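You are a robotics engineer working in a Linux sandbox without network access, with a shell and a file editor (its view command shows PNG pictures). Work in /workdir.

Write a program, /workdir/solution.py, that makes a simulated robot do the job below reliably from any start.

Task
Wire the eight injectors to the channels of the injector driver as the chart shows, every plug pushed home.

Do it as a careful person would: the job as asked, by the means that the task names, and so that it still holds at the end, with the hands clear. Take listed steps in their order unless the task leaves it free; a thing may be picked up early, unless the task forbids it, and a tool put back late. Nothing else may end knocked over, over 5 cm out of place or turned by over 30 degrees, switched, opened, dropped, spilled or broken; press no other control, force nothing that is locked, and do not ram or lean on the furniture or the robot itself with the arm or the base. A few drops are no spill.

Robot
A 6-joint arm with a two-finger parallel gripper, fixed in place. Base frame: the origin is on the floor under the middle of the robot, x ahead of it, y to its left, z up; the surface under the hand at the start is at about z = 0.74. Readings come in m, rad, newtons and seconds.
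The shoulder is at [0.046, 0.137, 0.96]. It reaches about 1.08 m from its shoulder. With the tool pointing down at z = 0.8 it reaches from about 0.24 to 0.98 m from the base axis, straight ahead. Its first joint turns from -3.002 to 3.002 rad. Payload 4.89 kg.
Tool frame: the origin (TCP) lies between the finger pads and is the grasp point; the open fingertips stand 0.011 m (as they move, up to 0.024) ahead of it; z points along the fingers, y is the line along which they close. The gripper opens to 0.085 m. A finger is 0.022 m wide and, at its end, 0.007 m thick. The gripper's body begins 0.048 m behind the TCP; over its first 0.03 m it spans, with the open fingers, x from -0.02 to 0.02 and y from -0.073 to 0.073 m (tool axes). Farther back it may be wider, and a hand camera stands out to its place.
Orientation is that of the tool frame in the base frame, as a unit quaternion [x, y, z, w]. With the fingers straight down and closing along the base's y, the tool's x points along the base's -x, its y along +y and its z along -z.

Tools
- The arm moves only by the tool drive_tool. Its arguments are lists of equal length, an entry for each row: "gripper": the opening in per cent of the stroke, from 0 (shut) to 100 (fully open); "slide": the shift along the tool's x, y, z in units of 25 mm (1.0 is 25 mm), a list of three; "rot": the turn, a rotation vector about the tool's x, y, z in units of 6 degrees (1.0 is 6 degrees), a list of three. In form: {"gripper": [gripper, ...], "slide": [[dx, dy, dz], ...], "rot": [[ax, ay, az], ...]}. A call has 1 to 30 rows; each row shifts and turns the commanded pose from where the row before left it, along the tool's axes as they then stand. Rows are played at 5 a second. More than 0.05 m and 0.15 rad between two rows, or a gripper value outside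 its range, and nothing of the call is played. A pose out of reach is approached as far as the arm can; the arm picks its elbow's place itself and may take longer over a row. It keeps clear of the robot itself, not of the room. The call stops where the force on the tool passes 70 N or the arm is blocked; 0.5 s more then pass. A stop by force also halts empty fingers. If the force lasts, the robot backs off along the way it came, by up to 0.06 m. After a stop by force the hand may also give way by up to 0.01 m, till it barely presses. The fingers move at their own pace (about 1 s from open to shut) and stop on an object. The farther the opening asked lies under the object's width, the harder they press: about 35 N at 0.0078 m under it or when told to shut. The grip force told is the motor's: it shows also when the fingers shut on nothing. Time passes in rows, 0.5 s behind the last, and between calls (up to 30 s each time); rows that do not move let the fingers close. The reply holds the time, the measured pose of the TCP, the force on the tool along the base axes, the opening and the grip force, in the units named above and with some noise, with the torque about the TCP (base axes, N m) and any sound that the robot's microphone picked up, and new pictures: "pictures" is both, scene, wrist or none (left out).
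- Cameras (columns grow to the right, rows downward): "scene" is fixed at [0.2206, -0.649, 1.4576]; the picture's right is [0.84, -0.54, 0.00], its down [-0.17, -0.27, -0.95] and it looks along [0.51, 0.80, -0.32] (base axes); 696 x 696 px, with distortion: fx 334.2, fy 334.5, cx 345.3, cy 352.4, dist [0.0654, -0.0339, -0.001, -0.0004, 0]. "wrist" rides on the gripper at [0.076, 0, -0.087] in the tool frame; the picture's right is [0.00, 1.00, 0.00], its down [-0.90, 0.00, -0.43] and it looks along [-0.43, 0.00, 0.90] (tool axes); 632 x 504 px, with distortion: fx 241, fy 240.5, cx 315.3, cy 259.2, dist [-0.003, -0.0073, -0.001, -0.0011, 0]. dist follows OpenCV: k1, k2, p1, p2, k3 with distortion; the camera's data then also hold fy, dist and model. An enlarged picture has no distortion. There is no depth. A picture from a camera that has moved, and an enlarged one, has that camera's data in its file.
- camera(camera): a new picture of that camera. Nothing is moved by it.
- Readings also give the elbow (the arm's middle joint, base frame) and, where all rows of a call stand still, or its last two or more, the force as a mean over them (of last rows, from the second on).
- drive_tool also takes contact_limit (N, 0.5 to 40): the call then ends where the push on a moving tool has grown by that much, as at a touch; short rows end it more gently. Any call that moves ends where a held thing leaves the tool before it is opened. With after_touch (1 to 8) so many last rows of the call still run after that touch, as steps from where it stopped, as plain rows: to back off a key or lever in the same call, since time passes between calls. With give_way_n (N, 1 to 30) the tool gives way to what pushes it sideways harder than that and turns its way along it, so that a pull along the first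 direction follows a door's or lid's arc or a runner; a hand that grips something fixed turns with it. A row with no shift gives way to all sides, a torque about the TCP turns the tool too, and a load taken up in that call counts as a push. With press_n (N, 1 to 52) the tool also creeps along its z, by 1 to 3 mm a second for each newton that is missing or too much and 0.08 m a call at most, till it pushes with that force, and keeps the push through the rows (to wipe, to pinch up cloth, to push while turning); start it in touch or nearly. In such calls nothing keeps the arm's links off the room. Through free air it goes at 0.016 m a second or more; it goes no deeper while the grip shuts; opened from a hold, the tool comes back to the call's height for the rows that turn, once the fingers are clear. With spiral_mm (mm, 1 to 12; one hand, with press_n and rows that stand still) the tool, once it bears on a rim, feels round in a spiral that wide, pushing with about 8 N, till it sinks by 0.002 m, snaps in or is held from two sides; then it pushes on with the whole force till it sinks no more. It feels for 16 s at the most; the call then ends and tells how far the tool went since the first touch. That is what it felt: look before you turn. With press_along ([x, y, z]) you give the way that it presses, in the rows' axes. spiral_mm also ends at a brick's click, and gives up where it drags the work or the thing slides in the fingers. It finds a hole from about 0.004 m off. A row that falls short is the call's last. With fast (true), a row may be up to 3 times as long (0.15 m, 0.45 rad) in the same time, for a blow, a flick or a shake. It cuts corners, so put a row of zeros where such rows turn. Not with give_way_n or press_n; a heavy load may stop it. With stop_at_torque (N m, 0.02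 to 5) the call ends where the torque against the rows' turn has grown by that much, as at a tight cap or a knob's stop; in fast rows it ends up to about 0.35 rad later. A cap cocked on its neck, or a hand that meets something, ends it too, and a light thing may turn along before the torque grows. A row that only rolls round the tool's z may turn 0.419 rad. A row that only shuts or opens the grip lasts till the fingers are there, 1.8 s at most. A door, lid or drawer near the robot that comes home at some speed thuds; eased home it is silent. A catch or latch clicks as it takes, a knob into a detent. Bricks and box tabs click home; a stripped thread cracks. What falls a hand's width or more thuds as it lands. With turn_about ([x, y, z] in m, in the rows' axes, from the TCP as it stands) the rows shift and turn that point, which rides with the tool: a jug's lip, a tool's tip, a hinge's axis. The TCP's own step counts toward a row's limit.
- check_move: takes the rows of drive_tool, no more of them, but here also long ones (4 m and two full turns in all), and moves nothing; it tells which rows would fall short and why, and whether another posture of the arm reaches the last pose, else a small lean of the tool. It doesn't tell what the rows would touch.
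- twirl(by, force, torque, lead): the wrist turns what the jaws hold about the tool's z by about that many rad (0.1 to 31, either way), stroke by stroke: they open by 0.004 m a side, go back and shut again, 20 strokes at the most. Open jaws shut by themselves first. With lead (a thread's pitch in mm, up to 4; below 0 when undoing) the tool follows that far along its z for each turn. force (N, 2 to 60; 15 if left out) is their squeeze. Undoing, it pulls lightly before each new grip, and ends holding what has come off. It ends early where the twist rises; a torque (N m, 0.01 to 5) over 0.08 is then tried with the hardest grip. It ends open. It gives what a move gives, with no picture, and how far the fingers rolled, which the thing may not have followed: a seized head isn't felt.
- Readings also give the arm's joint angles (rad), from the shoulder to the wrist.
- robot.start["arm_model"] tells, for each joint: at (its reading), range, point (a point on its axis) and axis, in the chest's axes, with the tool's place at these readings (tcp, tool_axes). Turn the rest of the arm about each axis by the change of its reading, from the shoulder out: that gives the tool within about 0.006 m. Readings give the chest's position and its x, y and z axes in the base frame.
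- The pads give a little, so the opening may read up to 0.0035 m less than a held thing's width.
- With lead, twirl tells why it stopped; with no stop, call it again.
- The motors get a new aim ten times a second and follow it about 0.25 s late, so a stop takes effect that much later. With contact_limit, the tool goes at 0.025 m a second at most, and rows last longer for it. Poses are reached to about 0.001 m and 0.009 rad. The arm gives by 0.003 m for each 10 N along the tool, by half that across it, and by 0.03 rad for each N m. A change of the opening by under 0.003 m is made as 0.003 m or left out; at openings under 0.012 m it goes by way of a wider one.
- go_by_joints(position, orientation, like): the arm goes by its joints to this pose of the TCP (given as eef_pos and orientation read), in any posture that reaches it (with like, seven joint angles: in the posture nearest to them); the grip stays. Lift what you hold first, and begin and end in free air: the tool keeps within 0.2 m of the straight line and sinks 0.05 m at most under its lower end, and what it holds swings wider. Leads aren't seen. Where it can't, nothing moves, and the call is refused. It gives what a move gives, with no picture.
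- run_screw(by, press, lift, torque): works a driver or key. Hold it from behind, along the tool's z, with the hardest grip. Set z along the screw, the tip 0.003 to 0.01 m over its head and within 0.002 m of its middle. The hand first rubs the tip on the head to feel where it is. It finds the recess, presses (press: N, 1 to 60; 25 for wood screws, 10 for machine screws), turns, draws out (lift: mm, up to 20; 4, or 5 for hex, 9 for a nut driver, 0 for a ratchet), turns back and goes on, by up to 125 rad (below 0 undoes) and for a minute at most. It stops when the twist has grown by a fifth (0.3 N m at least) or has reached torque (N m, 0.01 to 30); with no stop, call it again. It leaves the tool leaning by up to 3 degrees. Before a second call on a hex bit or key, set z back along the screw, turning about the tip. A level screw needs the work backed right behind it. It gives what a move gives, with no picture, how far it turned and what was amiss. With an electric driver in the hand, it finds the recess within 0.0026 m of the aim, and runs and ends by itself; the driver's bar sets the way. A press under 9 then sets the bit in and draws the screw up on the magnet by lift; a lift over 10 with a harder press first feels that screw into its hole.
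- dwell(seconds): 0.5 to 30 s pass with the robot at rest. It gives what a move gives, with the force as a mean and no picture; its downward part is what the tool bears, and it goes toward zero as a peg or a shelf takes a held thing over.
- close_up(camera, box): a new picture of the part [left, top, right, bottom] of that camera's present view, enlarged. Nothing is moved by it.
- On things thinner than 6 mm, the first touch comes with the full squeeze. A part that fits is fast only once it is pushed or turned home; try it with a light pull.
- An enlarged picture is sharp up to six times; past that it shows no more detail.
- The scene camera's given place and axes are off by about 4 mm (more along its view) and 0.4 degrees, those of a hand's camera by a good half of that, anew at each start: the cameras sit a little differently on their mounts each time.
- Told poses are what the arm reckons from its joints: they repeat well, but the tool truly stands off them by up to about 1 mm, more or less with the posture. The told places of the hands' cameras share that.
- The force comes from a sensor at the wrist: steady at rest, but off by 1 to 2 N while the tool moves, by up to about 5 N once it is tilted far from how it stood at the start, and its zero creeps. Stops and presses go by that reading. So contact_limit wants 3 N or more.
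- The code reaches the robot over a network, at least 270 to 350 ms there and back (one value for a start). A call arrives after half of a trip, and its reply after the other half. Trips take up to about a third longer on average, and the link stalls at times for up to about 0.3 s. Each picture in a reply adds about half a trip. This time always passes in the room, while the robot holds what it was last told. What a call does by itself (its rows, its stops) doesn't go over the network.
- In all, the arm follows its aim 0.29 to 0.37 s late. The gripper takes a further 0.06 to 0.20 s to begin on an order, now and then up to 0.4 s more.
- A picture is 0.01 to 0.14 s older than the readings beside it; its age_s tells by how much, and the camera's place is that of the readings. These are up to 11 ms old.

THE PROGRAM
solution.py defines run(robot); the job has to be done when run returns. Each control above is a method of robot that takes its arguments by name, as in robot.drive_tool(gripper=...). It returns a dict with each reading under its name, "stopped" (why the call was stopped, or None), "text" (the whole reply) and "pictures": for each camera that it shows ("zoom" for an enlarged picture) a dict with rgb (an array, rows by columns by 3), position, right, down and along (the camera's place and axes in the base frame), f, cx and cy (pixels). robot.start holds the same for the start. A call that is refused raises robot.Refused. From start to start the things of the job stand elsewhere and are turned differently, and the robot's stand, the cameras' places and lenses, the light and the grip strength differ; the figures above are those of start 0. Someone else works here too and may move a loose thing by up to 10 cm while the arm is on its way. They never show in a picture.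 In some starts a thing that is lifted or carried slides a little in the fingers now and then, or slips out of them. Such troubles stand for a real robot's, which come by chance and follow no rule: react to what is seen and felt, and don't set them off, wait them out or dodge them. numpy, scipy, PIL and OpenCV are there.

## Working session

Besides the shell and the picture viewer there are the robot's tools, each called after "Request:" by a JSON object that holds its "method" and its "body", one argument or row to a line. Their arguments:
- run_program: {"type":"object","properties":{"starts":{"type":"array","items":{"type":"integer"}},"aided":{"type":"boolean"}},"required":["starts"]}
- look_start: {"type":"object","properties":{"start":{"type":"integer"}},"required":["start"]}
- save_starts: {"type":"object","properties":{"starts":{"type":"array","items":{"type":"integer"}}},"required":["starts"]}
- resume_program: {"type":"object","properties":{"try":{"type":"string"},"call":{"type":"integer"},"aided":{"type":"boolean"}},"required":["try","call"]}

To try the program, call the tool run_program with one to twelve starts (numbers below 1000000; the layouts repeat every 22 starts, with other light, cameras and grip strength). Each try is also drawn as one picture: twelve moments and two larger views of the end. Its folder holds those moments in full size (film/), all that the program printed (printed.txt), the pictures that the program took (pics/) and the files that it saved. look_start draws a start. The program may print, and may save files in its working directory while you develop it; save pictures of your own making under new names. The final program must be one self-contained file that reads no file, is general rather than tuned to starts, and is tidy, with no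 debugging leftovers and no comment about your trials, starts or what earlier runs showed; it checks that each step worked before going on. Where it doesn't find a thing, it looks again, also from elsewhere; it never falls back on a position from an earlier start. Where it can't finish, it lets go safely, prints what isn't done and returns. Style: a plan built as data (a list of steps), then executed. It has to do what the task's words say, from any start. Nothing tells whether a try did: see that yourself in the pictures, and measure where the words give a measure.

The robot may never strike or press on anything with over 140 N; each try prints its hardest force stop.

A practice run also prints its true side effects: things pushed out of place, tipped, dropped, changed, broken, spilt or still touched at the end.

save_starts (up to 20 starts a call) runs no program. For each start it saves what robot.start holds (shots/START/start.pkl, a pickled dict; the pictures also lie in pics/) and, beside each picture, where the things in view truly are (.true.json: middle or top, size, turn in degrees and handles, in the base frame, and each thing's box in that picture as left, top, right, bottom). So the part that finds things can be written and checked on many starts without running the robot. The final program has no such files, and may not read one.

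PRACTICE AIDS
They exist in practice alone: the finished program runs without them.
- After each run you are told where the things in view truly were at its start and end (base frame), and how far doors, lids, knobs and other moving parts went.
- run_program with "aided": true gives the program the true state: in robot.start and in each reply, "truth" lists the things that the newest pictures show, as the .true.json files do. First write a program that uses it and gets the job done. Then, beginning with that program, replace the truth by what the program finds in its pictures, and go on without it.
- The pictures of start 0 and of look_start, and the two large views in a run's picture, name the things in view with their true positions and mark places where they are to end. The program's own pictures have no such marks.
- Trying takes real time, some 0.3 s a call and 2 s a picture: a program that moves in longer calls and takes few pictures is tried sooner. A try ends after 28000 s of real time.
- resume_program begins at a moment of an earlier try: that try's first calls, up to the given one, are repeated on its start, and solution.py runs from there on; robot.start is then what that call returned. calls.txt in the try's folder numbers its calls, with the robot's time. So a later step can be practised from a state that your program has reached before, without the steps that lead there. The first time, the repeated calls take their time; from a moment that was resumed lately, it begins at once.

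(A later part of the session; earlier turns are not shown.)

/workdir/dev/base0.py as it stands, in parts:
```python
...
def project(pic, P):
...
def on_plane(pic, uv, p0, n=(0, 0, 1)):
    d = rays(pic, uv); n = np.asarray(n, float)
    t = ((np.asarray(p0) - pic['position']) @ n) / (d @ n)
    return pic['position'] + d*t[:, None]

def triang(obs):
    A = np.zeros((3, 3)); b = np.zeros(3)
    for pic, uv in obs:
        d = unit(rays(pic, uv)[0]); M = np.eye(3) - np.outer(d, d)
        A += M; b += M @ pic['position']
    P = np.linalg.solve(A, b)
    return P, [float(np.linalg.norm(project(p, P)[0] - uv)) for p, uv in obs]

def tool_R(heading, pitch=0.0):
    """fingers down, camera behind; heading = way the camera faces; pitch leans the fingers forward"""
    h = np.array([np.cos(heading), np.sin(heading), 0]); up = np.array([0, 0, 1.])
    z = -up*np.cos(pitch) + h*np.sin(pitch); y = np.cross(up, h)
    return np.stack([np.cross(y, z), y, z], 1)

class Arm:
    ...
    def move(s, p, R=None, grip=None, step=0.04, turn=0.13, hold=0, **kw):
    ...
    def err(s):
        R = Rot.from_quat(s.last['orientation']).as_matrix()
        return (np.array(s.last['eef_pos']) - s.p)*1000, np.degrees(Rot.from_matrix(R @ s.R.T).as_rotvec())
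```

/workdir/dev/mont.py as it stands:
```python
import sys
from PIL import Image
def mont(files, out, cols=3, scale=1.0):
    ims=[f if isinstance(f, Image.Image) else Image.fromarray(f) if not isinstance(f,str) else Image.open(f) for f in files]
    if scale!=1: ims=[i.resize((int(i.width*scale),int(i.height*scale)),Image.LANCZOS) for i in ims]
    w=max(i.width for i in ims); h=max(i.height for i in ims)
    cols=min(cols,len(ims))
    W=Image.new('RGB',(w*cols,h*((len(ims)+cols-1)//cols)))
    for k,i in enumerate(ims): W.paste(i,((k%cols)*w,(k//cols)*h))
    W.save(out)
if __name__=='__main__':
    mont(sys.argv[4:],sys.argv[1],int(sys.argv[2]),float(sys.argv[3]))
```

View /workdir/pics/a.png

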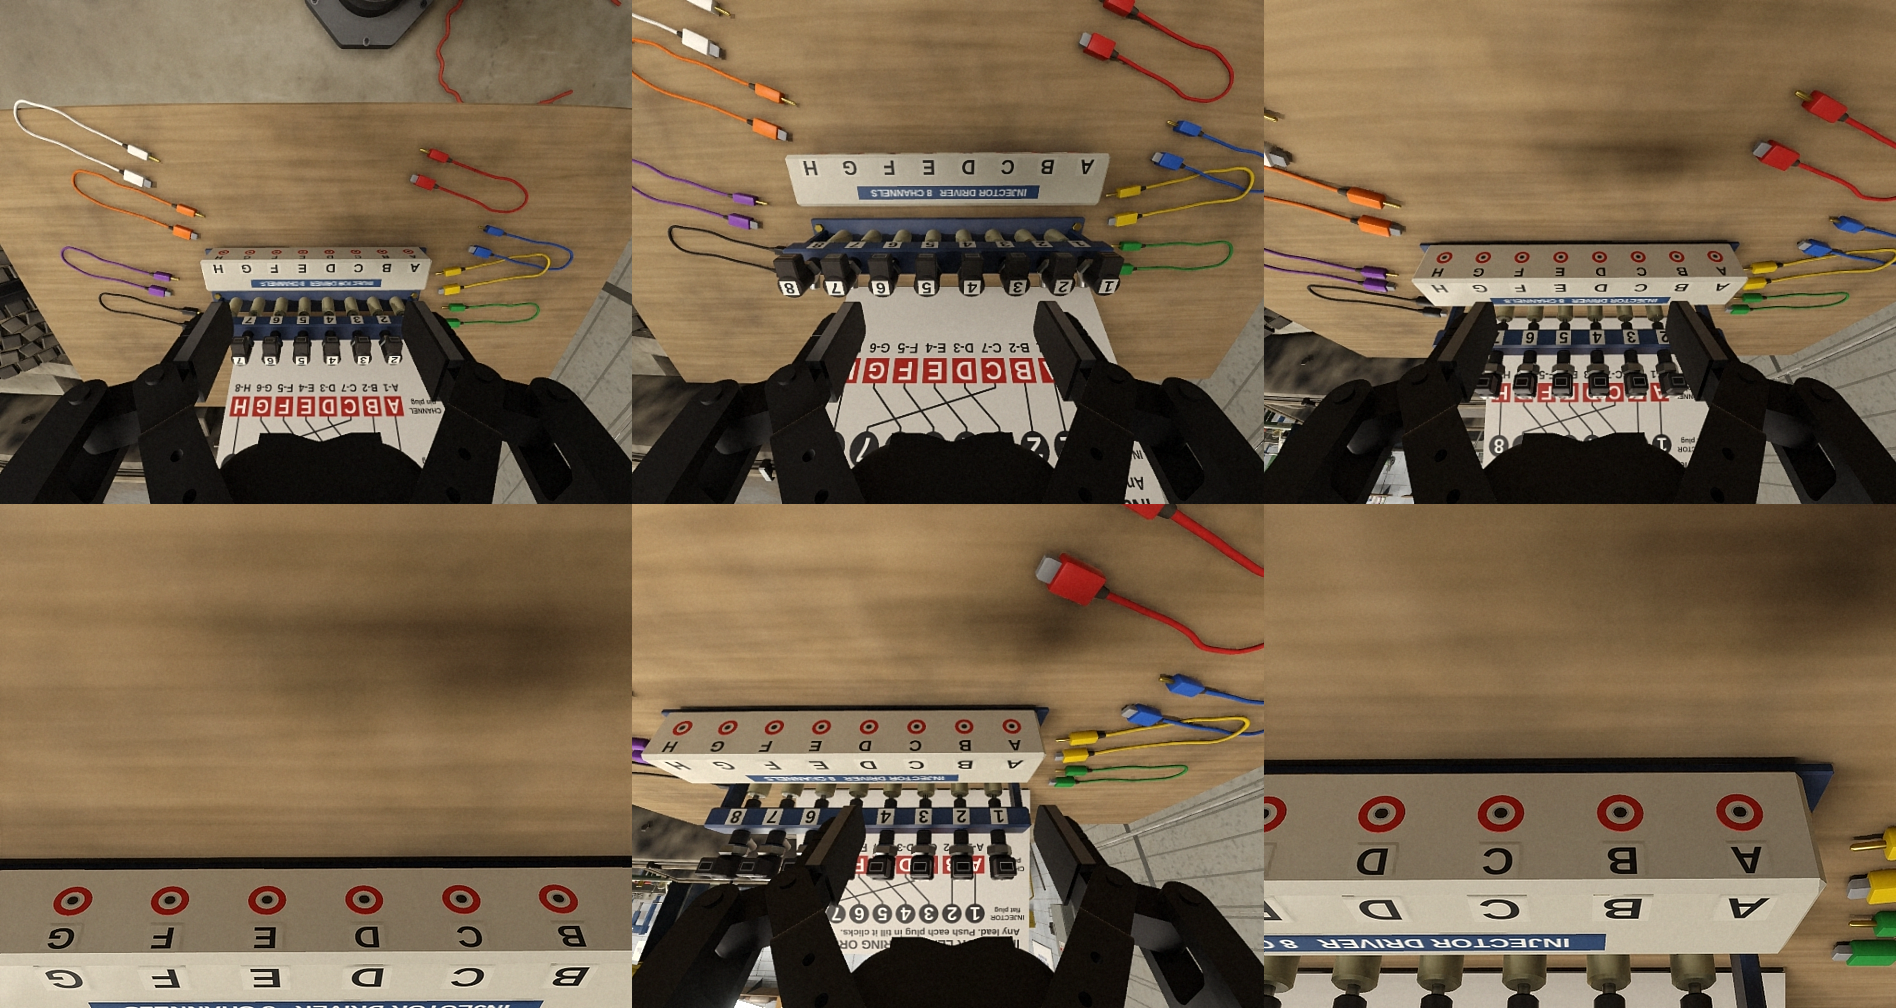

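View /workdir/pics/b.png

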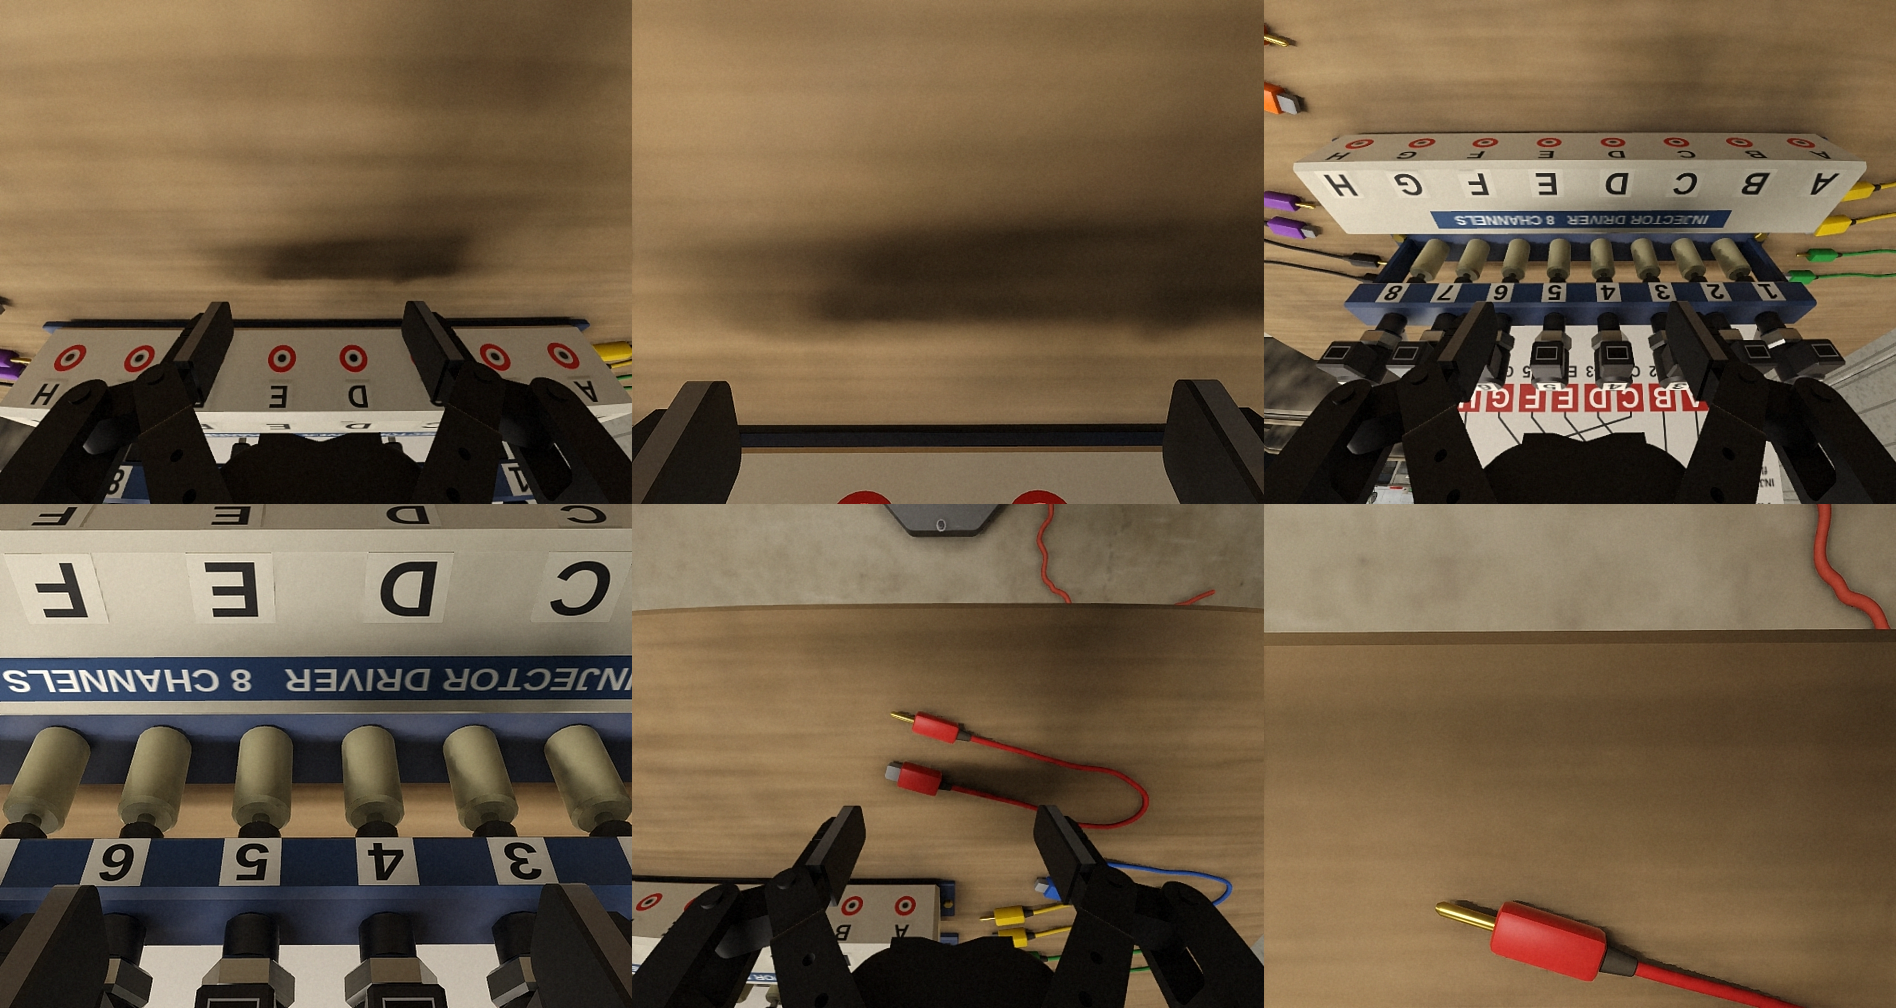

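```bash
cd /workdir; python3 - <<'EOF'
import sys,pickle; sys.path.insert(0,'/workdir/dev')
from base0 import *
s=pickle.load(open('/workdir/runs/003_start0/shots.pkl','rb'))
def rings(pic):
    im=pic['rgb'].astype(float); red=im[...,0]/(im[...,1]+im[...,2]+20)
    m=(red>1.1).astype(np.uint8)
    cs,hi=cv2.findContours(m,cv2.RETR_CCOMP,cv2.CHAIN_APPROX_NONE)
    out=[]
    for c,h in zip(cs,hi[0]):
        if h[3]<0 and h[2]>=0 and len(c)>12:
            e=cv2.fitEllipse(c); 
            if abs(cv2.contourArea(c)/(np.pi*e[1][0]*e[1][1]/4)-1)<.08: out.append((e[0],e[1]))
    return sorted(out)
for k in ['front','front2','front3','low','inj','mid','frontz0','front2z0']: print(k,[(round(a[0],1),round(a[1],1)) for a,b in rings(s[k])])
R={k:[a for a,b in rings(s[k])] for k in ['front','front2','front3','mid']}
P=[]
for i in range(8):
    p,e=triang([(s[k],R[k][i]) for k in R if len(R[k])==8]); P.append(p); print(p,np.round(e,2))
P=np.array(P); print(np.linalg.norm(np.diff(P,axis=0),axis=1), P.mean(0), np.degrees(np.arctan2(*(P[-1]-P[0])[[1,0]])))
# injector 5, 4 socket centre
print(triang([(s['inj'],(1547-1264,353)),(s['front'],(1563-1264,383)),(s['front2'],(882-632,868-504))]))
print(triang([(s['inj'],(1612-1264,353)),(s['front'],(1600-1264,383)),(s['front2'],(923-632,868-504))]))
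EOF
```

```text
front [(102.5, 196.7), (180.1, 257.3), (218.9, 257.1), (257.5, 257.0), (296.4, 256.9), (335.1, 256.7), (373.6, 256.4), (412.1, 256.2), (450.8, 256.0)]
front2 [(50.0, 223.6), (95.4, 223.2), (141.8, 223.1), (189.1, 222.8), (236.5, 222.6), (284.2, 222.3), (331.7, 222.2), (379.3, 221.9)]
front3 [(253.1, 222.7), (300.7, 222.5), (348.5, 222.4), (396.1, 222.0), (443.5, 221.7), (490.4, 221.6), (536.7, 221.4), (581.5, 221.4)]
low [(69.7, 357.6), (138.9, 358.4), (281.6, 358.3), (353.0, 358.0), (494.7, 356.8), (563.1, 355.4)]
inj [(284.7, 142.1), (348.4, 141.9), (412.0, 141.8)]
mid [(91.0, 141.7), (253.6, 213.5), (295.2, 213.6), (336.7, 213.3), (378.3, 213.2)]
frontz0 [(72.5, 396.7), (169.5, 396.4), (266.7, 395.8), (363.9, 395.5), (460.8, 395.0), (557.9, 394.6)]
front2z0 [(117.3, 309.7), (236.5, 309.2), (355.7, 308.6), (475.2, 308.0)]
[0.754  0.2563 0.7725] [0.44 0.47]
[0.7218 0.2888 0.7721] [0.41 0.43]
[0.6891 0.3213 0.7722] [0.4  0.41]
[0.6566 0.3539 0.7718] [0.46 0.46]
[0.624  0.3864 0.7716] [0.51 0.5 ]
[0.5915 0.4192 0.7712] [0.46 0.45]
[0.5589 0.4517 0.7711] [0.5  0.48]
[0.5263 0.4844 0.7707] [0.46 0.42]
[0.0458 0.0461 0.046  0.046  0.0462 0.046  0.0462] [0.6403 0.3702 0.7716] 134.9526859844996
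(array([0.7669, 0.4753, 0.8717]), [22.85702377565015, 6.59346821388448, 20.428490300711324])
(array([0.7358, 0.5255, 0.868 ]), [20.653258226421055, 8.18695497353457, 18.424881557899226])
```

```bash
cd /workdir; python3 - <<'EOF'
import sys,pickle; sys.path.insert(0,'/workdir/dev')
from base0 import *
s=pickle.load(open('/workdir/runs/003_start0/shots.pkl','rb'))
c=np.array([0.6403,0.3702,0.74]); hd=np.radians(44.95); F=np.array([[np.cos(hd),np.sin(hd),0],[-np.sin(hd),np.cos(hd),0],[0,0,1]])
def T(*o):
    p,e=triang([(s[k],uv) for k,uv in o]); print(F@(p-c),np.round(e,1))
T(('inj',(1612-1264,353)),('front',(1600-1264,383)),('front2',(882-632,868-504)))
T(('inj',(1821-1264,350)),('front2',(1002-632,868-504)))
print('number top 4'); T(('top',(971-632,286)),('high',(331,358)))
print('driver corners'); T(('top',(1109-632,154)),('high',(431,260)),('inj',(1865-1264,162)))
T(('top',(1101-632,203)),('high',(424,289)),('inj',(1816-1264,233)))
print('rail label 4'); T(('inj',(1608-1264,293)),('front2',(887-632,816-504)),('high',(329,320)))
print('chart'); T(('top',(936-632,371)),('high',(302,406)))
T(('front',(1498-1264,445)),('front2',(835-632,913-504)))
EOF
cat > dev/explore2.py <<'EOF'
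def run(robot):
    a = Arm(robot)
    hd = np.radians(44.95); h = np.array([np.cos(hd), np.sin(hd), 0]); l = np.array([-h[1], h[0], 0])
    c = np.array([0.6403, 0.3702, 0.74]); up = np.array([0, 0, 1.])
    shots = {}
    def W(x, y, z): return c + h*x + l*y + up*z
    def go(name, p, pitch=0, yaw=0, at=(), grip=None, half=53):
        r = a.move(p, tool_R(hd + np.radians(yaw), np.radians(pitch)), hold=3, pictures='wrist', grip=grip)
        print(name, a.err(), r['joint angles'], r['width']); shots[name] = r['pictures']['wrist']
        for i, P in enumerate(at):
            u, v = project(shots[name], P)[0]
            z = robot.close_up(camera='wrist', box=[int(u - half), int(v - half*.8), int(u + half), int(v + half*.8)]); shots[f'{name}z{i}'] = z['pictures']['zoom']
        return r
    J = W(0.095, 0.023, 0.145)
    go('a', W(0.0, 0.023, 0.27), 20, at=[J])
    go('b', W(0.06, 0.023, 0.19), 20, at=[J])
    go('c', W(0.04, 0.023, 0.20), 55, at=[J])
    go('d', W(0.10, 0.023, 0.21), 0, at=[J])
    go('e', W(0.09, 0.10, 0.21), 10, -60, at=[J])
    go('f', W(0.09, 0.15, 0.22), 20, -90, at=[W(0.095, 0.161, 0.145)])
    go('g', W(0.09, 0.22, 0.18), 45, -90, at=[W(0.095, 0.161, 0.145)])
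    go('h', W(0.0, 0.0, 0.30), 70, 0, at=[])
    go('i', W(-0.05, 0.0, 0.25), 30, 0, grip=25)
    go('j', W(-0.05, 0.0, 0.25), 30, 0, grip=0)
    pickle.dump(shots, open('shots.pkl', 'wb'))
EOF
cat dev/base0.py dev/explore2.py > solution.py
```

```text
[0.1036 0.0245 0.1459] [5.6 0.6 2.9]
[0.0864 0.1562 0.1495] [0.7 0.4]
number top 4
[0.1241 0.0231 0.1521] [0.5 0.3]
driver corners
[0.0013 0.1877 0.0615] [0.3 0.7 1.2]
[0.056  0.1873 0.0674] [2.  1.4 0.3]
rail label 4
[0.1051 0.0237 0.0885] [0.9 0.8 0.9]
chart
[ 0.2929 -0.0227  0.1178] [3.2 2.4]
[ 0.5611 -0.2041  0.2042] [4.6 4.1]
```

Request:
{"method": "run_program", "body": {
  "starts": [0]
}}

```text
start 0: the program ran to its end; ended at 34 s after 17 calls; force stops 0; side effects: none; picture: runs/004_start0/film.png
truly, at the start (base frame, m): red injector lead middle [0.367, 0.504, 0.743]; red pin plug middle [0.399, 0.395, 0.746], turned -153.0 degrees; red flat plug middle [0.435, 0.417, 0.746], turned -153.0 degrees; blue injector lead middle [0.358, 0.68, 0.743]; blue pin plug middle [0.396, 0.573, 0.746], turned -150.0 degrees; blue flat plug middle [0.431, 0.597, 0.747], turned -150.0 degrees; yellow injector lead middle [0.413, 0.672, 0.744]; yellow pin plug middle [0.494, 0.592, 0.746], turned -124.0 degrees; yellow flat plug middle [0.515, 0.629, 0.746], turned -124.0 degrees; green injector lead middle [0.469, 0.769, 0.743]; green pin plug middle [0.533, 0.675, 0.746], turned -135.0 degrees; green flat plug middle [0.561, 0.707, 0.746], turned -135.0 degrees; white injector lead middle [0.775, -0.03, 0.743]; white pin plug middle [0.718, 0.069, 0.746], turned 19.0 degrees; white flat plug middle [0.759, 0.08, 0.746], turned 19.0 degrees; orange injector lead middle [0.809, 0.075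, 0.743]
truly, at the end (base frame, m): red injector lead middle [0.367, 0.504, 0.743]; red pin plug middle [0.399, 0.395, 0.746], turned -153.0 degrees; red flat plug middle [0.435, 0.417, 0.746], turned -153.0 degrees; blue injector lead middle [0.358, 0.68, 0.743]; blue pin plug middle [0.396, 0.573, 0.746], turned -150.0 degrees; blue flat plug middle [0.431, 0.597, 0.747], turned -150.0 degrees; yellow injector lead middle [0.413, 0.672, 0.744]; yellow pin plug middle [0.494, 0.592, 0.746], turned -124.0 degrees; yellow flat plug middle [0.515, 0.629, 0.746], turned -124.0 degrees; green injector lead middle [0.469, 0.769, 0.743]; green pin plug middle [0.533, 0.675, 0.746], turned -135.0 degrees; green flat plug middle [0.561, 0.707, 0.746], turned -135.0 degrees; white injector lead middle [0.775, -0.03, 0.743]; white pin plug middle [0.718, 0.069, 0.746], turned 19.0 degrees; white flat plug middle [0.759, 0.08, 0.746], turned 19.0 degrees; orange injector lead middle [0.809, 0.075, 0.743]
a (array([-0.1507, -0.2776, -0.3   ]), array([ 0.021 ,  0.2082, -0.1739])) [0.351, 0.321, 0.0, 1.663, 2.299, 1.426, -0.407] 0.0853
b (array([ 0.2858, -0.167 , -0.1   ]), array([ 0.021 ,  0.2082, -0.1739])) [0.389, 0.534, 0.0, 1.573, 2.428, 1.438, -0.37] 0.0853
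c (array([0.3403, 0.0628, 0.2   ]), array([0.1752, 0.1103, 0.2457])) [0.288, 0.555, 0.0, 1.972, 3.424, 1.164, -0.3] 0.0853
d (array([-0.2231,  0.3734,  0.2   ]), array([ 0.    ,  0.    , -0.0276])) [0.452, 0.742, 0.0, 1.038, 1.78, 1.571, -0.332] 0.0853
e (array([-0.1462, -0.2564, -0.1   ]), array([0.0638, 0.1572, 0.0601])) [0.586, 0.649, 0.0, 1.236, 2.002, 1.7, 0.841] 0.0853
f (array([ 0.4783, -0.1426,  0.1   ]), array([-0.1391,  0.1136,  0.0114])) [0.719, 0.709, 0.0, 1.114, 1.841, 1.92, 1.503] 0.0853
g (array([-0.0674,  0.5168,  0.8   ]), array([0.4019, 0.08  , 0.2763])) [0.925, 0.853, 0.0, 1.066, 1.789, 2.342, 1.761] 0.0853
h (array([ 0.1,  0.2, -0.2]), array([ 0.0805, -0.2351, -0.0453])) [0.173, 0.429, 0.0, 2.079, 3.665, 1.002, -0.234] 0.0853
i (array([ 0.7862,  0.3245, -0.3   ]), array([-0.0423, -0.0162,  0.2057])) [0.237, 0.216, 0.0, 1.948, 2.623, 1.307, -0.489] 0.0208
j (array([ 0.8862,  0.3245, -0.3   ]), array([-0.0423, -0.0162,  0.2057])) [0.237, 0.216, 0.0, 1.948, 2.623, 1.307, -0.489] 0.0
```

```bash
cd /workdir; python3 - <<'EOF'
import sys,pickle; sys.path.insert(0,'/workdir/dev')
from mont import mont
s=pickle.load(open('/workdir/runs/004_start0/shots.pkl','rb'))
print(list(s))
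mont([s[k]['rgb'] for k in ['az0','bz0','cz0','dz0','fz0','gz0','g','h','j']],'/workdir/pics/a.png')
EOF
```

```text
['a', 'az0', 'b', 'bz0', 'c', 'cz0', 'd', 'dz0', 'e', 'ez0', 'f', 'fz0', 'g', 'gz0', 'h', 'i', 'j']
```

View /workdir/pics/a.png

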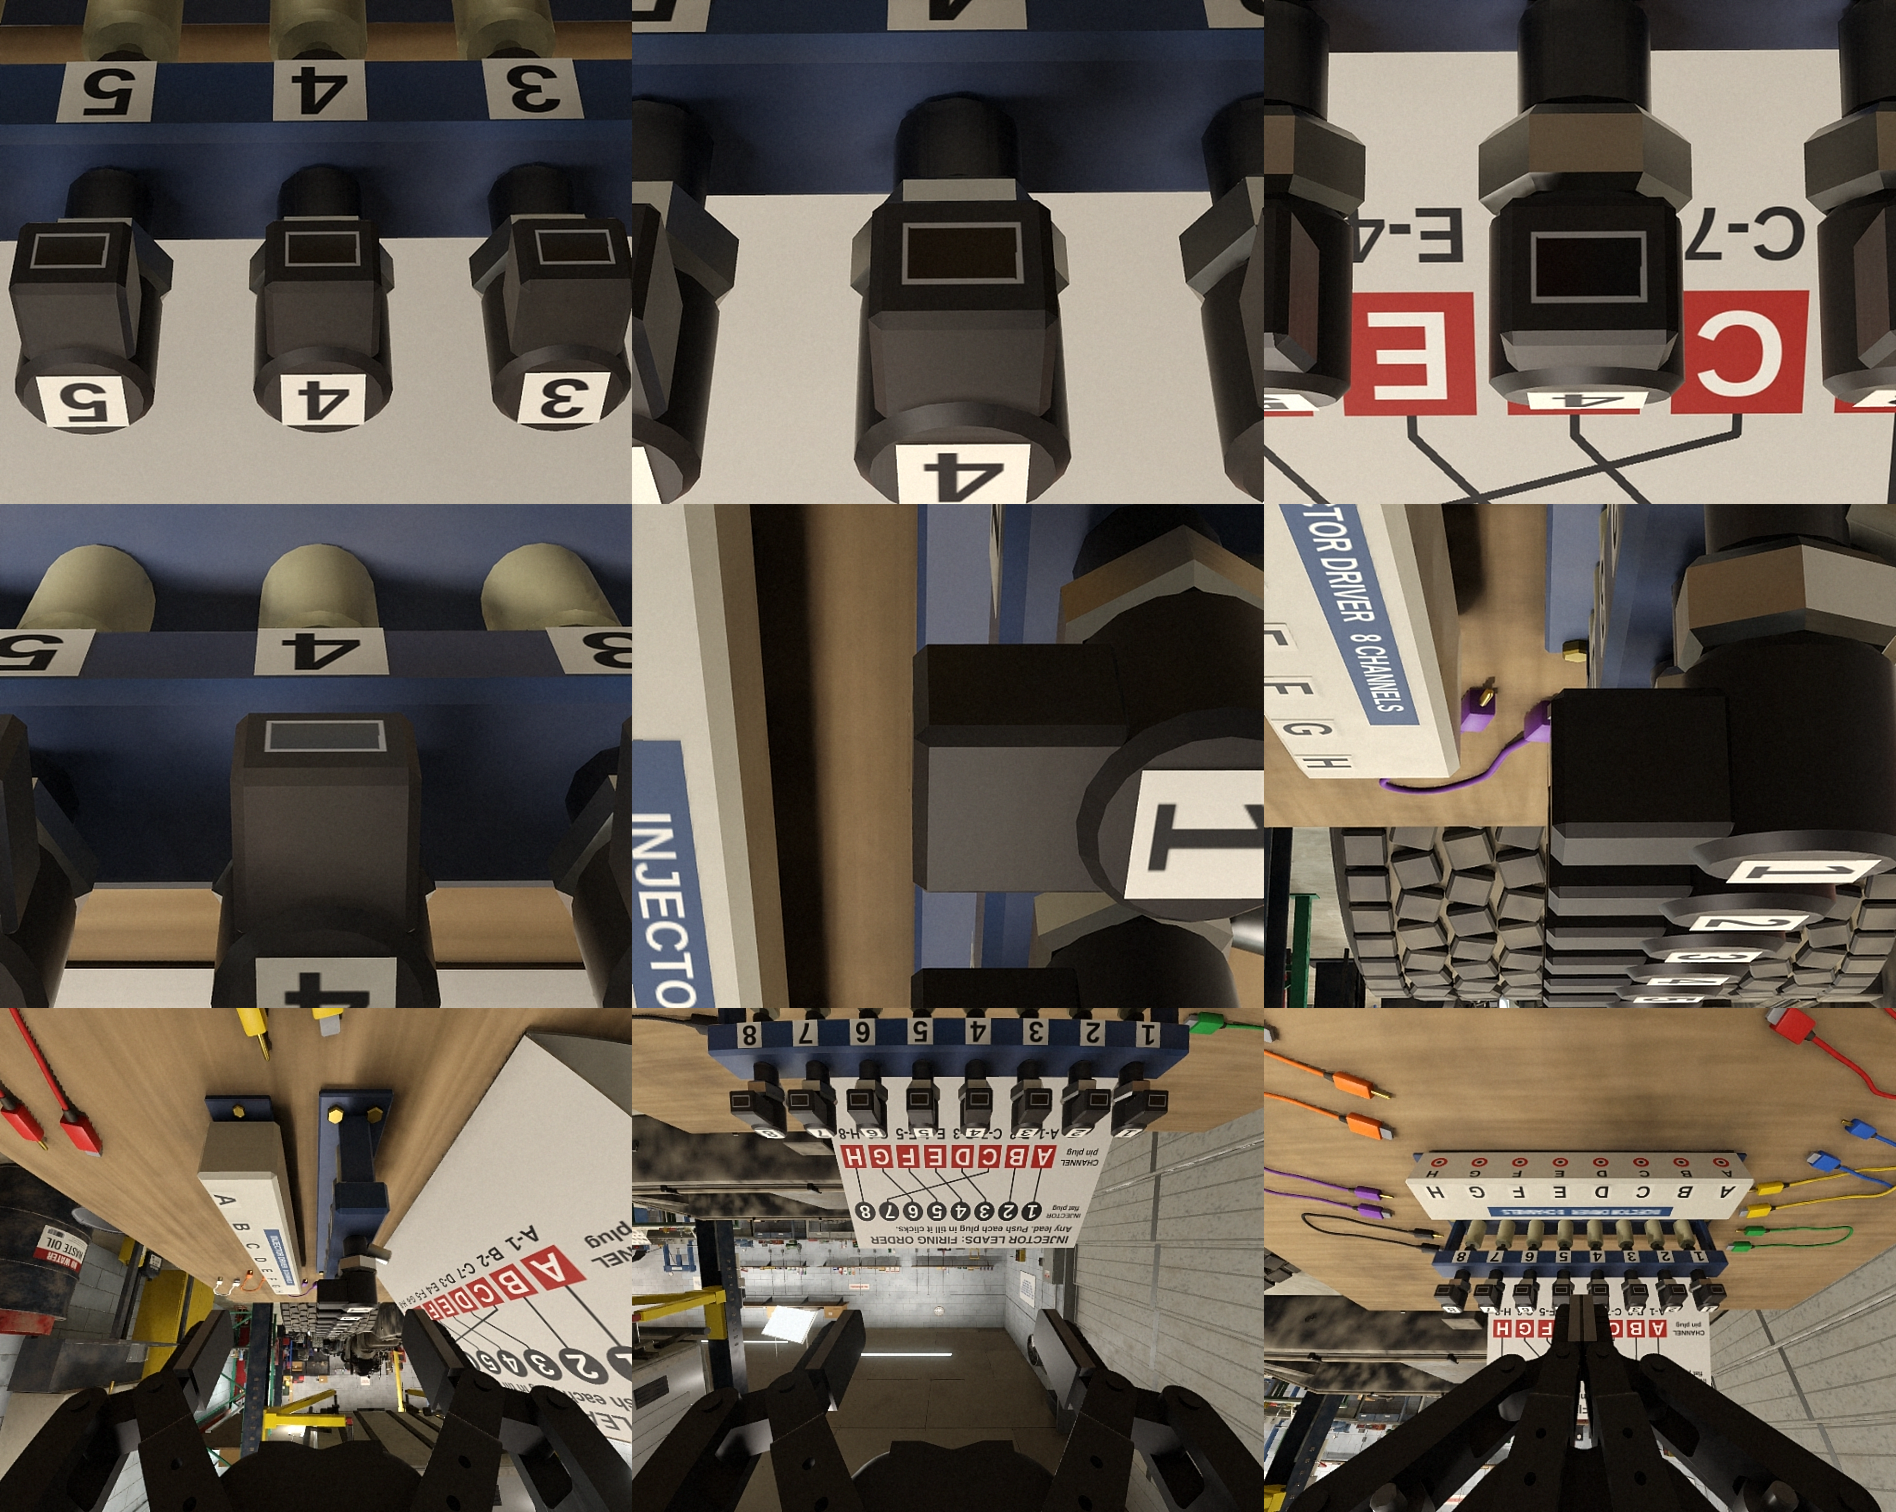

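```bash
cd /workdir; python3 - <<'EOF'
import sys,pickle; sys.path.insert(0,'/workdir/dev')
from base0 import *
s=pickle.load(open('/workdir/runs/004_start0/shots.pkl','rb'))
c=np.array([0.6403,0.3702,0.74]); hd=np.radians(44.95); F=np.array([[np.cos(hd),np.sin(hd),0],[-np.sin(hd),np.cos(hd),0],[0,0,1]])
def T(*o):
    p,e=triang([(s[k],uv) for k,uv in o]); print(F@(p-c),np.round(e,1))
T(('az0',(286,231)),('bz0',(906-632,224)),('cz0',(1534-1264,233)),('dz0',(268,721-504)))
T(('az0',(357,230)),('bz0',(1020-632,223)),('cz0',(1644-1264,232)),('dz0',(383,720-504)))
T(('az0',(286,265)),('bz0',(904-632,282)),('cz0',(1532-1264,301)),('dz0',(267,751-504)))
T(('az0',(359,264)),('bz0',(1023-632,280)),('cz0',(1645-1264,300)),('dz0',(385,750-504)))
s1=pickle.load(open('/workdir/runs/003_start0/shots.pkl','rb'))
print('edge',(on_plane(s1['high'],[(100,103),(500,104)],(0,0,.74))-c)@F.T)
import json
for t in json.load(open('shots/0/pics/000_scene.true.json'))['things']: print(t['name'],F@(np.array(t['centre'])-c))
EOF
cat > dev/explore3.py <<'EOF'
def run(robot):
    a = Arm(robot)
    up = np.array([0, 0, 1.])
    shots = {}
    def go(name, p, pitch=0, yaw=0, at=(), grip=None, half=53):
        r = a.move(p, tool_R(np.radians(yaw), np.radians(pitch)), hold=3, pictures='wrist', grip=grip)
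        print(name, a.err(), r['joint angles'], r['width']); shots[name] = r['pictures']['wrist']
        for i, P in enumerate(at):
            u, v = project(shots[name], P)[0]
            z = robot.close_up(camera='wrist', box=[int(u - half), int(v - half*.8), int(u + half), int(v + half*.8)]); shots[f'{name}z{i}'] = z['pictures']['zoom']
        return r
    def H(y): return np.array([np.cos(np.radians(y)), np.sin(np.radians(y)), 0])
    pin = np.array([0.399, 0.395, 0.746]); flat = np.array([0.435, 0.417, 0.746]); m = (pin + flat)/2
    a.move(m + up*.25, tool_R(np.radians(27), 0))
    go('top', m + H(27)*0.076 + up*0.09, 0, 27, at=[pin, flat])
    go('side', m - H(27)*0.01 + up*0.05, 20, 27, at=[pin, flat])
    go('front', m - H(117)*0.03 + up*0.04, 30, 117, at=[pin, flat])
    a.move(m + up*.08, tool_R(np.radians(27), 0))
    go('back', m - H(-63)*0.0 + up*0.06, 20, -63, at=[pin, flat])
    pickle.dump(shots, open('shots.pkl', 'wb'))
EOF
cat dev/base0.py dev/explore3.py > solution.py
```

```text
[0.0911 0.0172 0.1432] [1.8 3.8 1.8 0.3]
[0.091  0.0305 0.1431] [2.2 4.  2.8 2.1]
[0.0911 0.0172 0.1515] [0.9 2.8 3.4 1.5]
[0.091  0.0305 0.1514] [1.1 3.1 2.6 0.8]
edge [[-0.2255 -0.3178  0.    ]
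 [-0.2234  0.2719  0.    ]]
red injector lead [-0.0989  0.2878  0.003 ]
red pin plug [-0.1533  0.188   0.006 ]
red flat plug [-0.1122  0.1782  0.006 ]
blue injector lead [0.0191 0.4187 0.003 ]
blue pin plug [-0.0296  0.3161  0.006 ]
blue flat plug [0.0121 0.3084 0.007 ]
yellow injector lead [0.0524 0.3742 0.004 ]
yellow pin plug [0.0532 0.2603 0.006 ]
yellow flat plug [0.0942 0.2717 0.006 ]
green injector lead [0.1605 0.4033 0.003 ]
green pin plug [0.1394 0.2915 0.006 ]
green flat plug [0.1818 0.2944 0.006 ]
white injector lead [-0.1874 -0.3784  0.003 ]
white pin plug [-0.1578 -0.2681  0.006 ]
white flat plug [-0.121  -0.2892  0.006 ]
orange injector lead [-0.0892 -0.3281  0.003 ]
```

Request:
{"method": "run_program", "body": {
  "starts": [0],
  "aided": true
}}

```text
start 0: the program ran to its end; ended at 24 s after 14 calls; force stops 0; side effects: none; picture: runs/005_start0/film.png
truly, at the start (base frame, m): red injector lead middle [0.367, 0.504, 0.743]; red pin plug middle [0.399, 0.395, 0.746], turned -153.0 degrees; red flat plug middle [0.435, 0.417, 0.746], turned -153.0 degrees; blue injector lead middle [0.358, 0.68, 0.743]; blue pin plug middle [0.396, 0.573, 0.746], turned -150.0 degrees; blue flat plug middle [0.431, 0.597, 0.747], turned -150.0 degrees; yellow injector lead middle [0.413, 0.672, 0.744]; yellow pin plug middle [0.494, 0.592, 0.746], turned -124.0 degrees; yellow flat plug middle [0.515, 0.629, 0.746], turned -124.0 degrees; green injector lead middle [0.469, 0.769, 0.743]; green pin plug middle [0.533, 0.675, 0.746], turned -135.0 degrees; green flat plug middle [0.561, 0.707, 0.746], turned -135.0 degrees; white injector lead middle [0.775, -0.03, 0.743]; white pin plug middle [0.718, 0.069, 0.746], turned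 19.0 degrees; white flat plug middle [0.759, 0.08, 0.746], turned 19.0 degrees; orange injector lead middle [0.809, 0.075, 0.743]
truly, at the end (base frame, m): red injector lead middle [0.367, 0.504, 0.743]; red pin plug middle [0.399, 0.395, 0.746], turned -153.0 degrees; red flat plug middle [0.435, 0.417, 0.746], turned -153.0 degrees; blue injector lead middle [0.358, 0.68, 0.743]; yellow injector lead middle [0.413, 0.672, 0.744]; green flat plug middle [0.561, 0.707, 0.746], turned -135.0 degrees; white injector lead middle [0.775, -0.03, 0.743]; white pin plug middle [0.718, 0.069, 0.746], turned 19.0 degrees; white flat plug middle [0.759, 0.08, 0.746], turned 19.0 degrees; orange injector lead middle [0.809, 0.075, 0.743]; orange pin plug middle [0.746, 0.17, 0.746], turned 23.0 degrees; orange flat plug middle [0.786, 0.184, 0.746], turned 23.0 degrees; purple injector lead middle [0.961, 0.113, 0.743]; purple pin plug middle [0.892, 0.207, 0.746], turned 31.0 degrees; purple flat plug middle [0.931, 0.214, 0.746], turned 28.0 degrees; black injector lead middle [1.002, 0.205, 0.743]
top (array([ 0.3835, -0.2033,  0.9   ]), array([-0.1648,  0.196 , -0.0664])) [0.583, 0.492, 0.0, 1.787, 2.276, 1.571, 0.113] 0.0853
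side (array([-0.1899,  0.0399,  0.3   ]), array([-0.1492, -0.045 , -0.1397])) [0.628, 0.431, 0.0, 2.279, 3.056, 1.627, 0.15] 0.0853
front (array([-0.0197,  0.2302,  0.3   ]), array([ 0.0558,  0.1577, -0.0364])) [0.298, 0.454, 0.0, 2.147, 2.499, 1.054, -1.768] 0.0853
back (array([ 0.1, -0.4,  0.5]), array([ 0.0742, -0.0536, -0.071 ])) [0.749, 0.487, 0.0, 1.923, 2.313, 1.906, 1.866] 0.0853
```

```bash
cd /workdir; python3 - <<'EOF'
import sys,pickle; sys.path.insert(0,'/workdir/dev')
from mont import mont
s=pickle.load(open('/workdir/runs/005_start0/shots.pkl','rb'))
print(list(s))
mont([s[k]['rgb'] for k in ['topz0','frontz0','backz0','topz1','frontz1','backz1','sidez0','sidez1','side']],'/workdir/pics/a.png')
EOF
```

```text
['top', 'topz0', 'topz1', 'side', 'sidez0', 'sidez1', 'front', 'frontz0', 'frontz1', 'back', 'backz0', 'backz1']
```

View /workdir/pics/a.png

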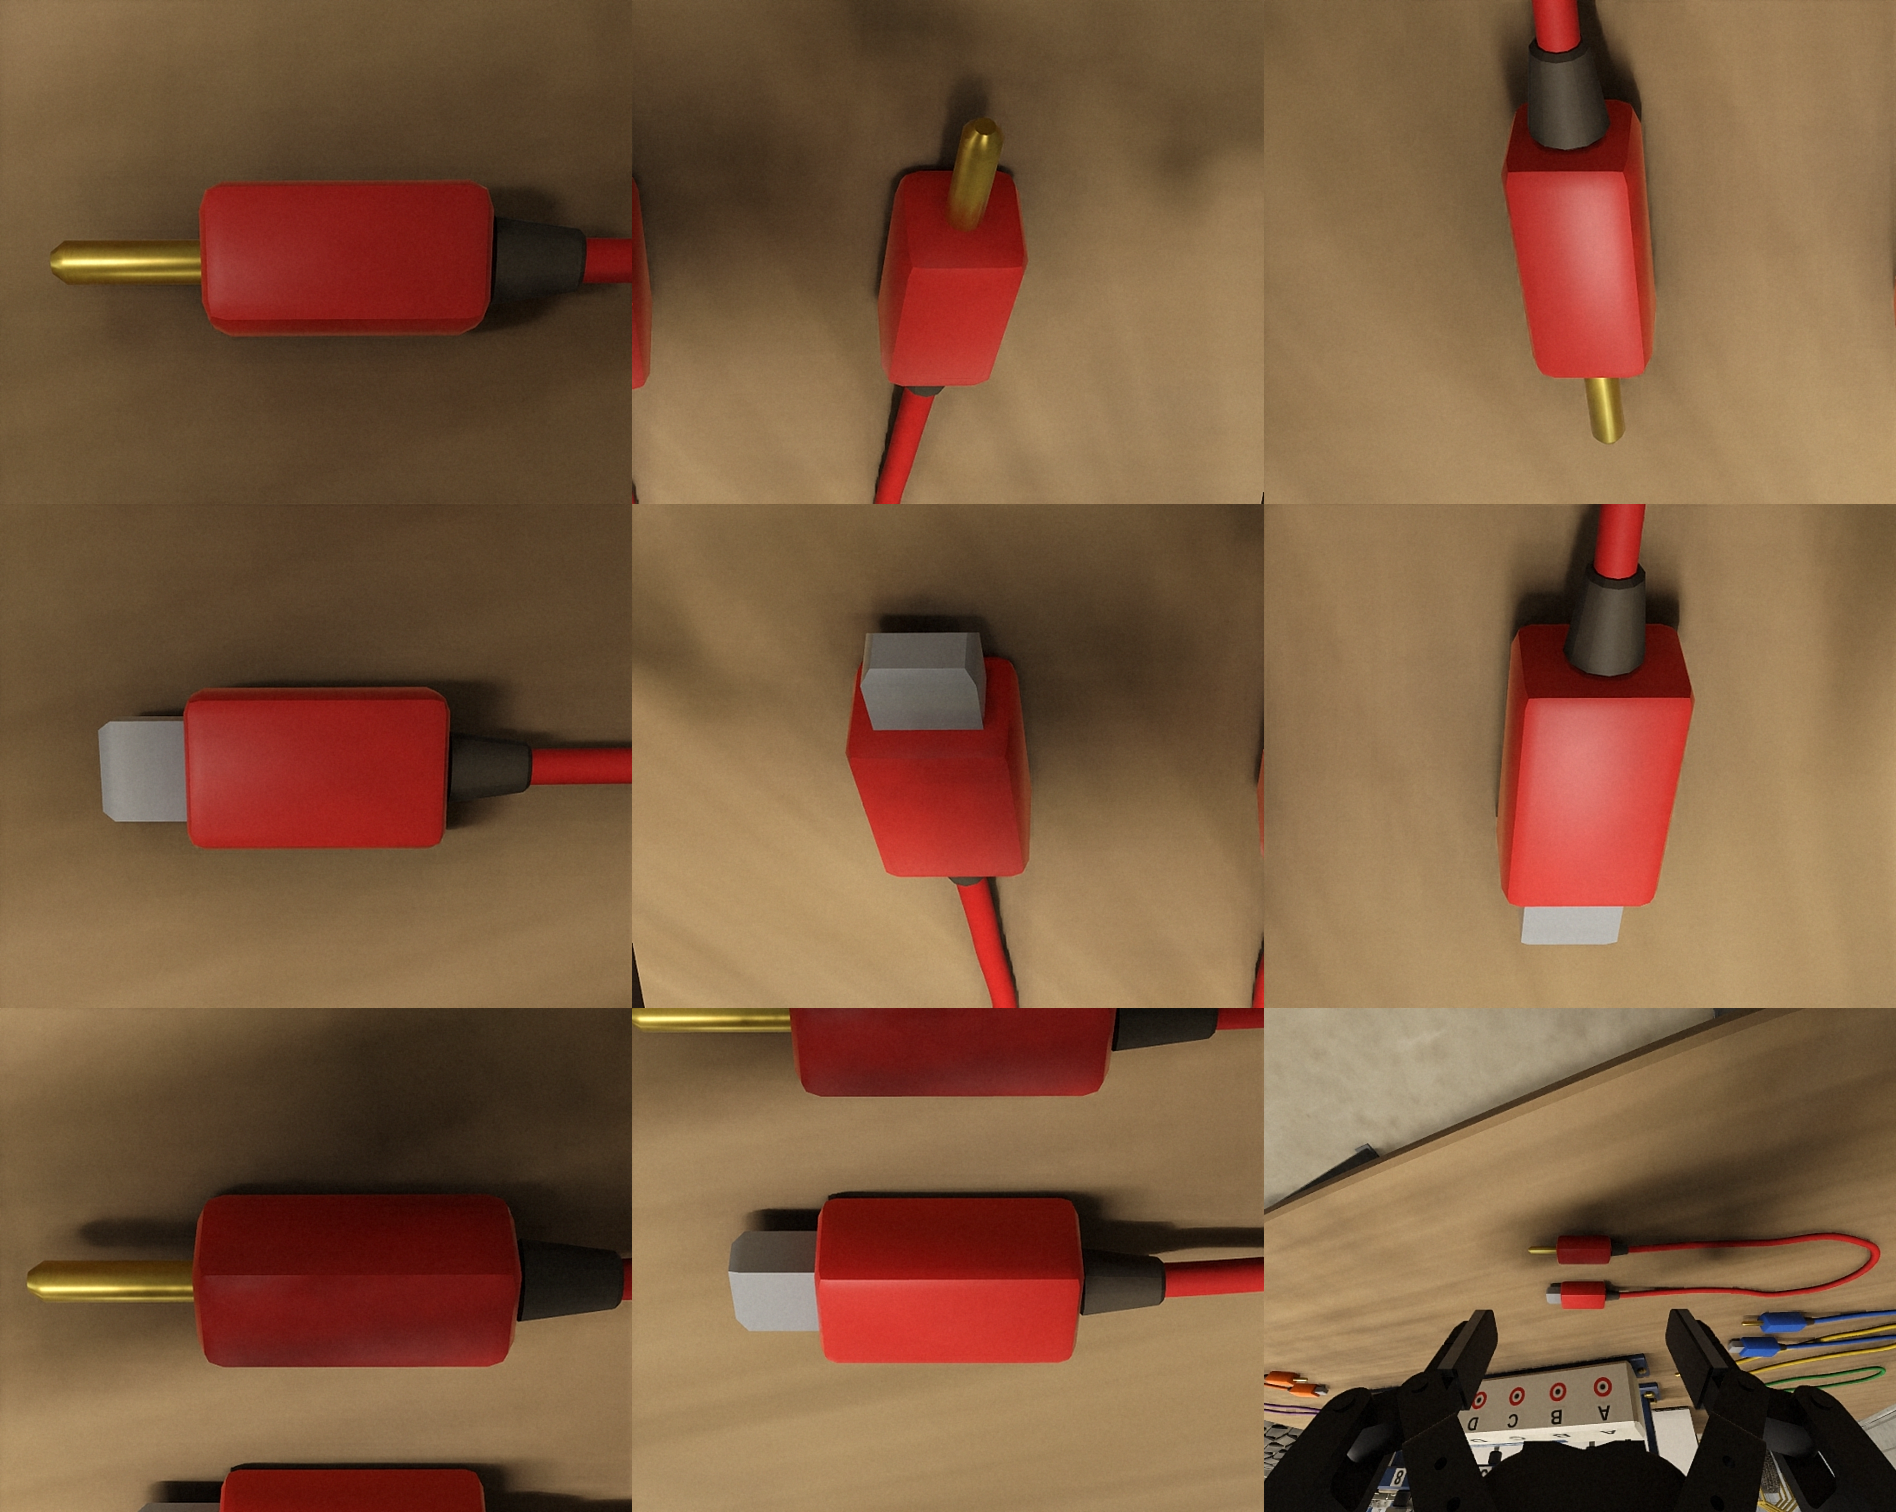

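```bash
cd /workdir; python3 - <<'EOF'
import sys,pickle; sys.path.insert(0,'/workdir/dev')
from base0 import *
s=pickle.load(open('/workdir/runs/005_start0/shots.pkl','rb'))
hd=np.radians(-63); F=np.array([[np.cos(hd),np.sin(hd),0],[-np.sin(hd),np.cos(hd),0],[0,0,1]])
def T(c,*o):
    p,e=triang([(s[k],uv) for k,uv in o]); print(F@(p-c)*1000,np.round(e,1))
pin = np.array([0.399, 0.395, 0.74]); flat = np.array([0.435, 0.417, 0.74])
print('pin tip');T(pin,('topz0',(50,262)),('frontz0',(985-632,126)),('sidez0',(27,1281-1008)))
print('boot end');T(pin,('topz0',(585,260)),('backz0',(1557-1264,48)),('sidez0',(622,1277-1008)))
def P(k,uv,z,c): print(k,F@(on_plane(s[k],uv,(0,0,.74+z))[0]-c)*1000)
print('pin body');
for uv in [(202,250),(492,250),(350,181),(350,319)]: P('topz0',uv,.013,pin)
for uv in [(130,241),(130,284),(497,218),(497,304),(585,232),(585,290),(610,240),(610,283)]: P('topz0',uv,.0065,pin)
print('flat body')
for uv in [(186,770-504),(448,770-504),(320,699-504),(320,848-504)]: P('topz1',uv,.013,flat)
for uv in [(150,721-504),(150,821-504),(100,770-504)]: P('topz1',uv,.0095,flat)
P('topz1',(531,765-504),.0065,flat)
print('tongue'); T(flat,('topz1',(116,821-504)),('frontz1',(978-632,683-504)),('sidez1',(748-632,1330-1008)))
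T(flat,('frontz1',(862-632,683-504)),('sidez1',(748-632,1271-1008)))
T(flat,('frontz1',(864-632,635-504)),('sidez1',(746-632,1231-1008)))
EOF
```

```text
pin tip
[28.2741  0.4143  8.2295] [2.5 3.2 1.8]
boot end
[-28.2397   0.3535   8.5157] [3.4 5.7 5.8]
pin body
topz0 [11.8363  0.1831 13.    ]
topz0 [-18.008    0.2779  13.    ]
topz0 [-3.3645 -5.7075 13.    ]
topz0 [-3.4307  6.3853 13.    ]
topz0 [19.9613 -1.4647  6.5   ]
topz0 [20.2017  2.4711  6.5   ]
topz0 [-19.0536  -3.4097   6.5   ]
topz0 [-19.4462   4.456    6.5   ]
topz0 [-28.4697  -2.123    6.5   ]
topz0 [-28.8755   3.1814   6.5   ]
topz0 [-31.1873  -1.3922   6.5   ]
topz0 [-31.5179   2.5412   6.5   ]
flat body
topz1 [15.2146  0.4192 13.    ]
topz1 [-14.8302   0.5005  13.    ]
topz1 [-0.116  -7.1739 13.    ]
topz1 [-0.1983  9.2149 13.    ]
topz1 [19.4405 -4.5725  9.5   ]
topz1 [19.9555  6.6341  9.5   ]
topz1 [25.5433  0.8225  9.5   ]
topz1 [-25.3279   0.7613   6.5   ]
tongue
[23.4742  0.6213 13.185 ] [48.7 70.1 14.7]
[22.9161  4.0195  7.6485] [31.4 25.4]
[23.4667  3.9744  2.0255] [35.3 28.5]
```

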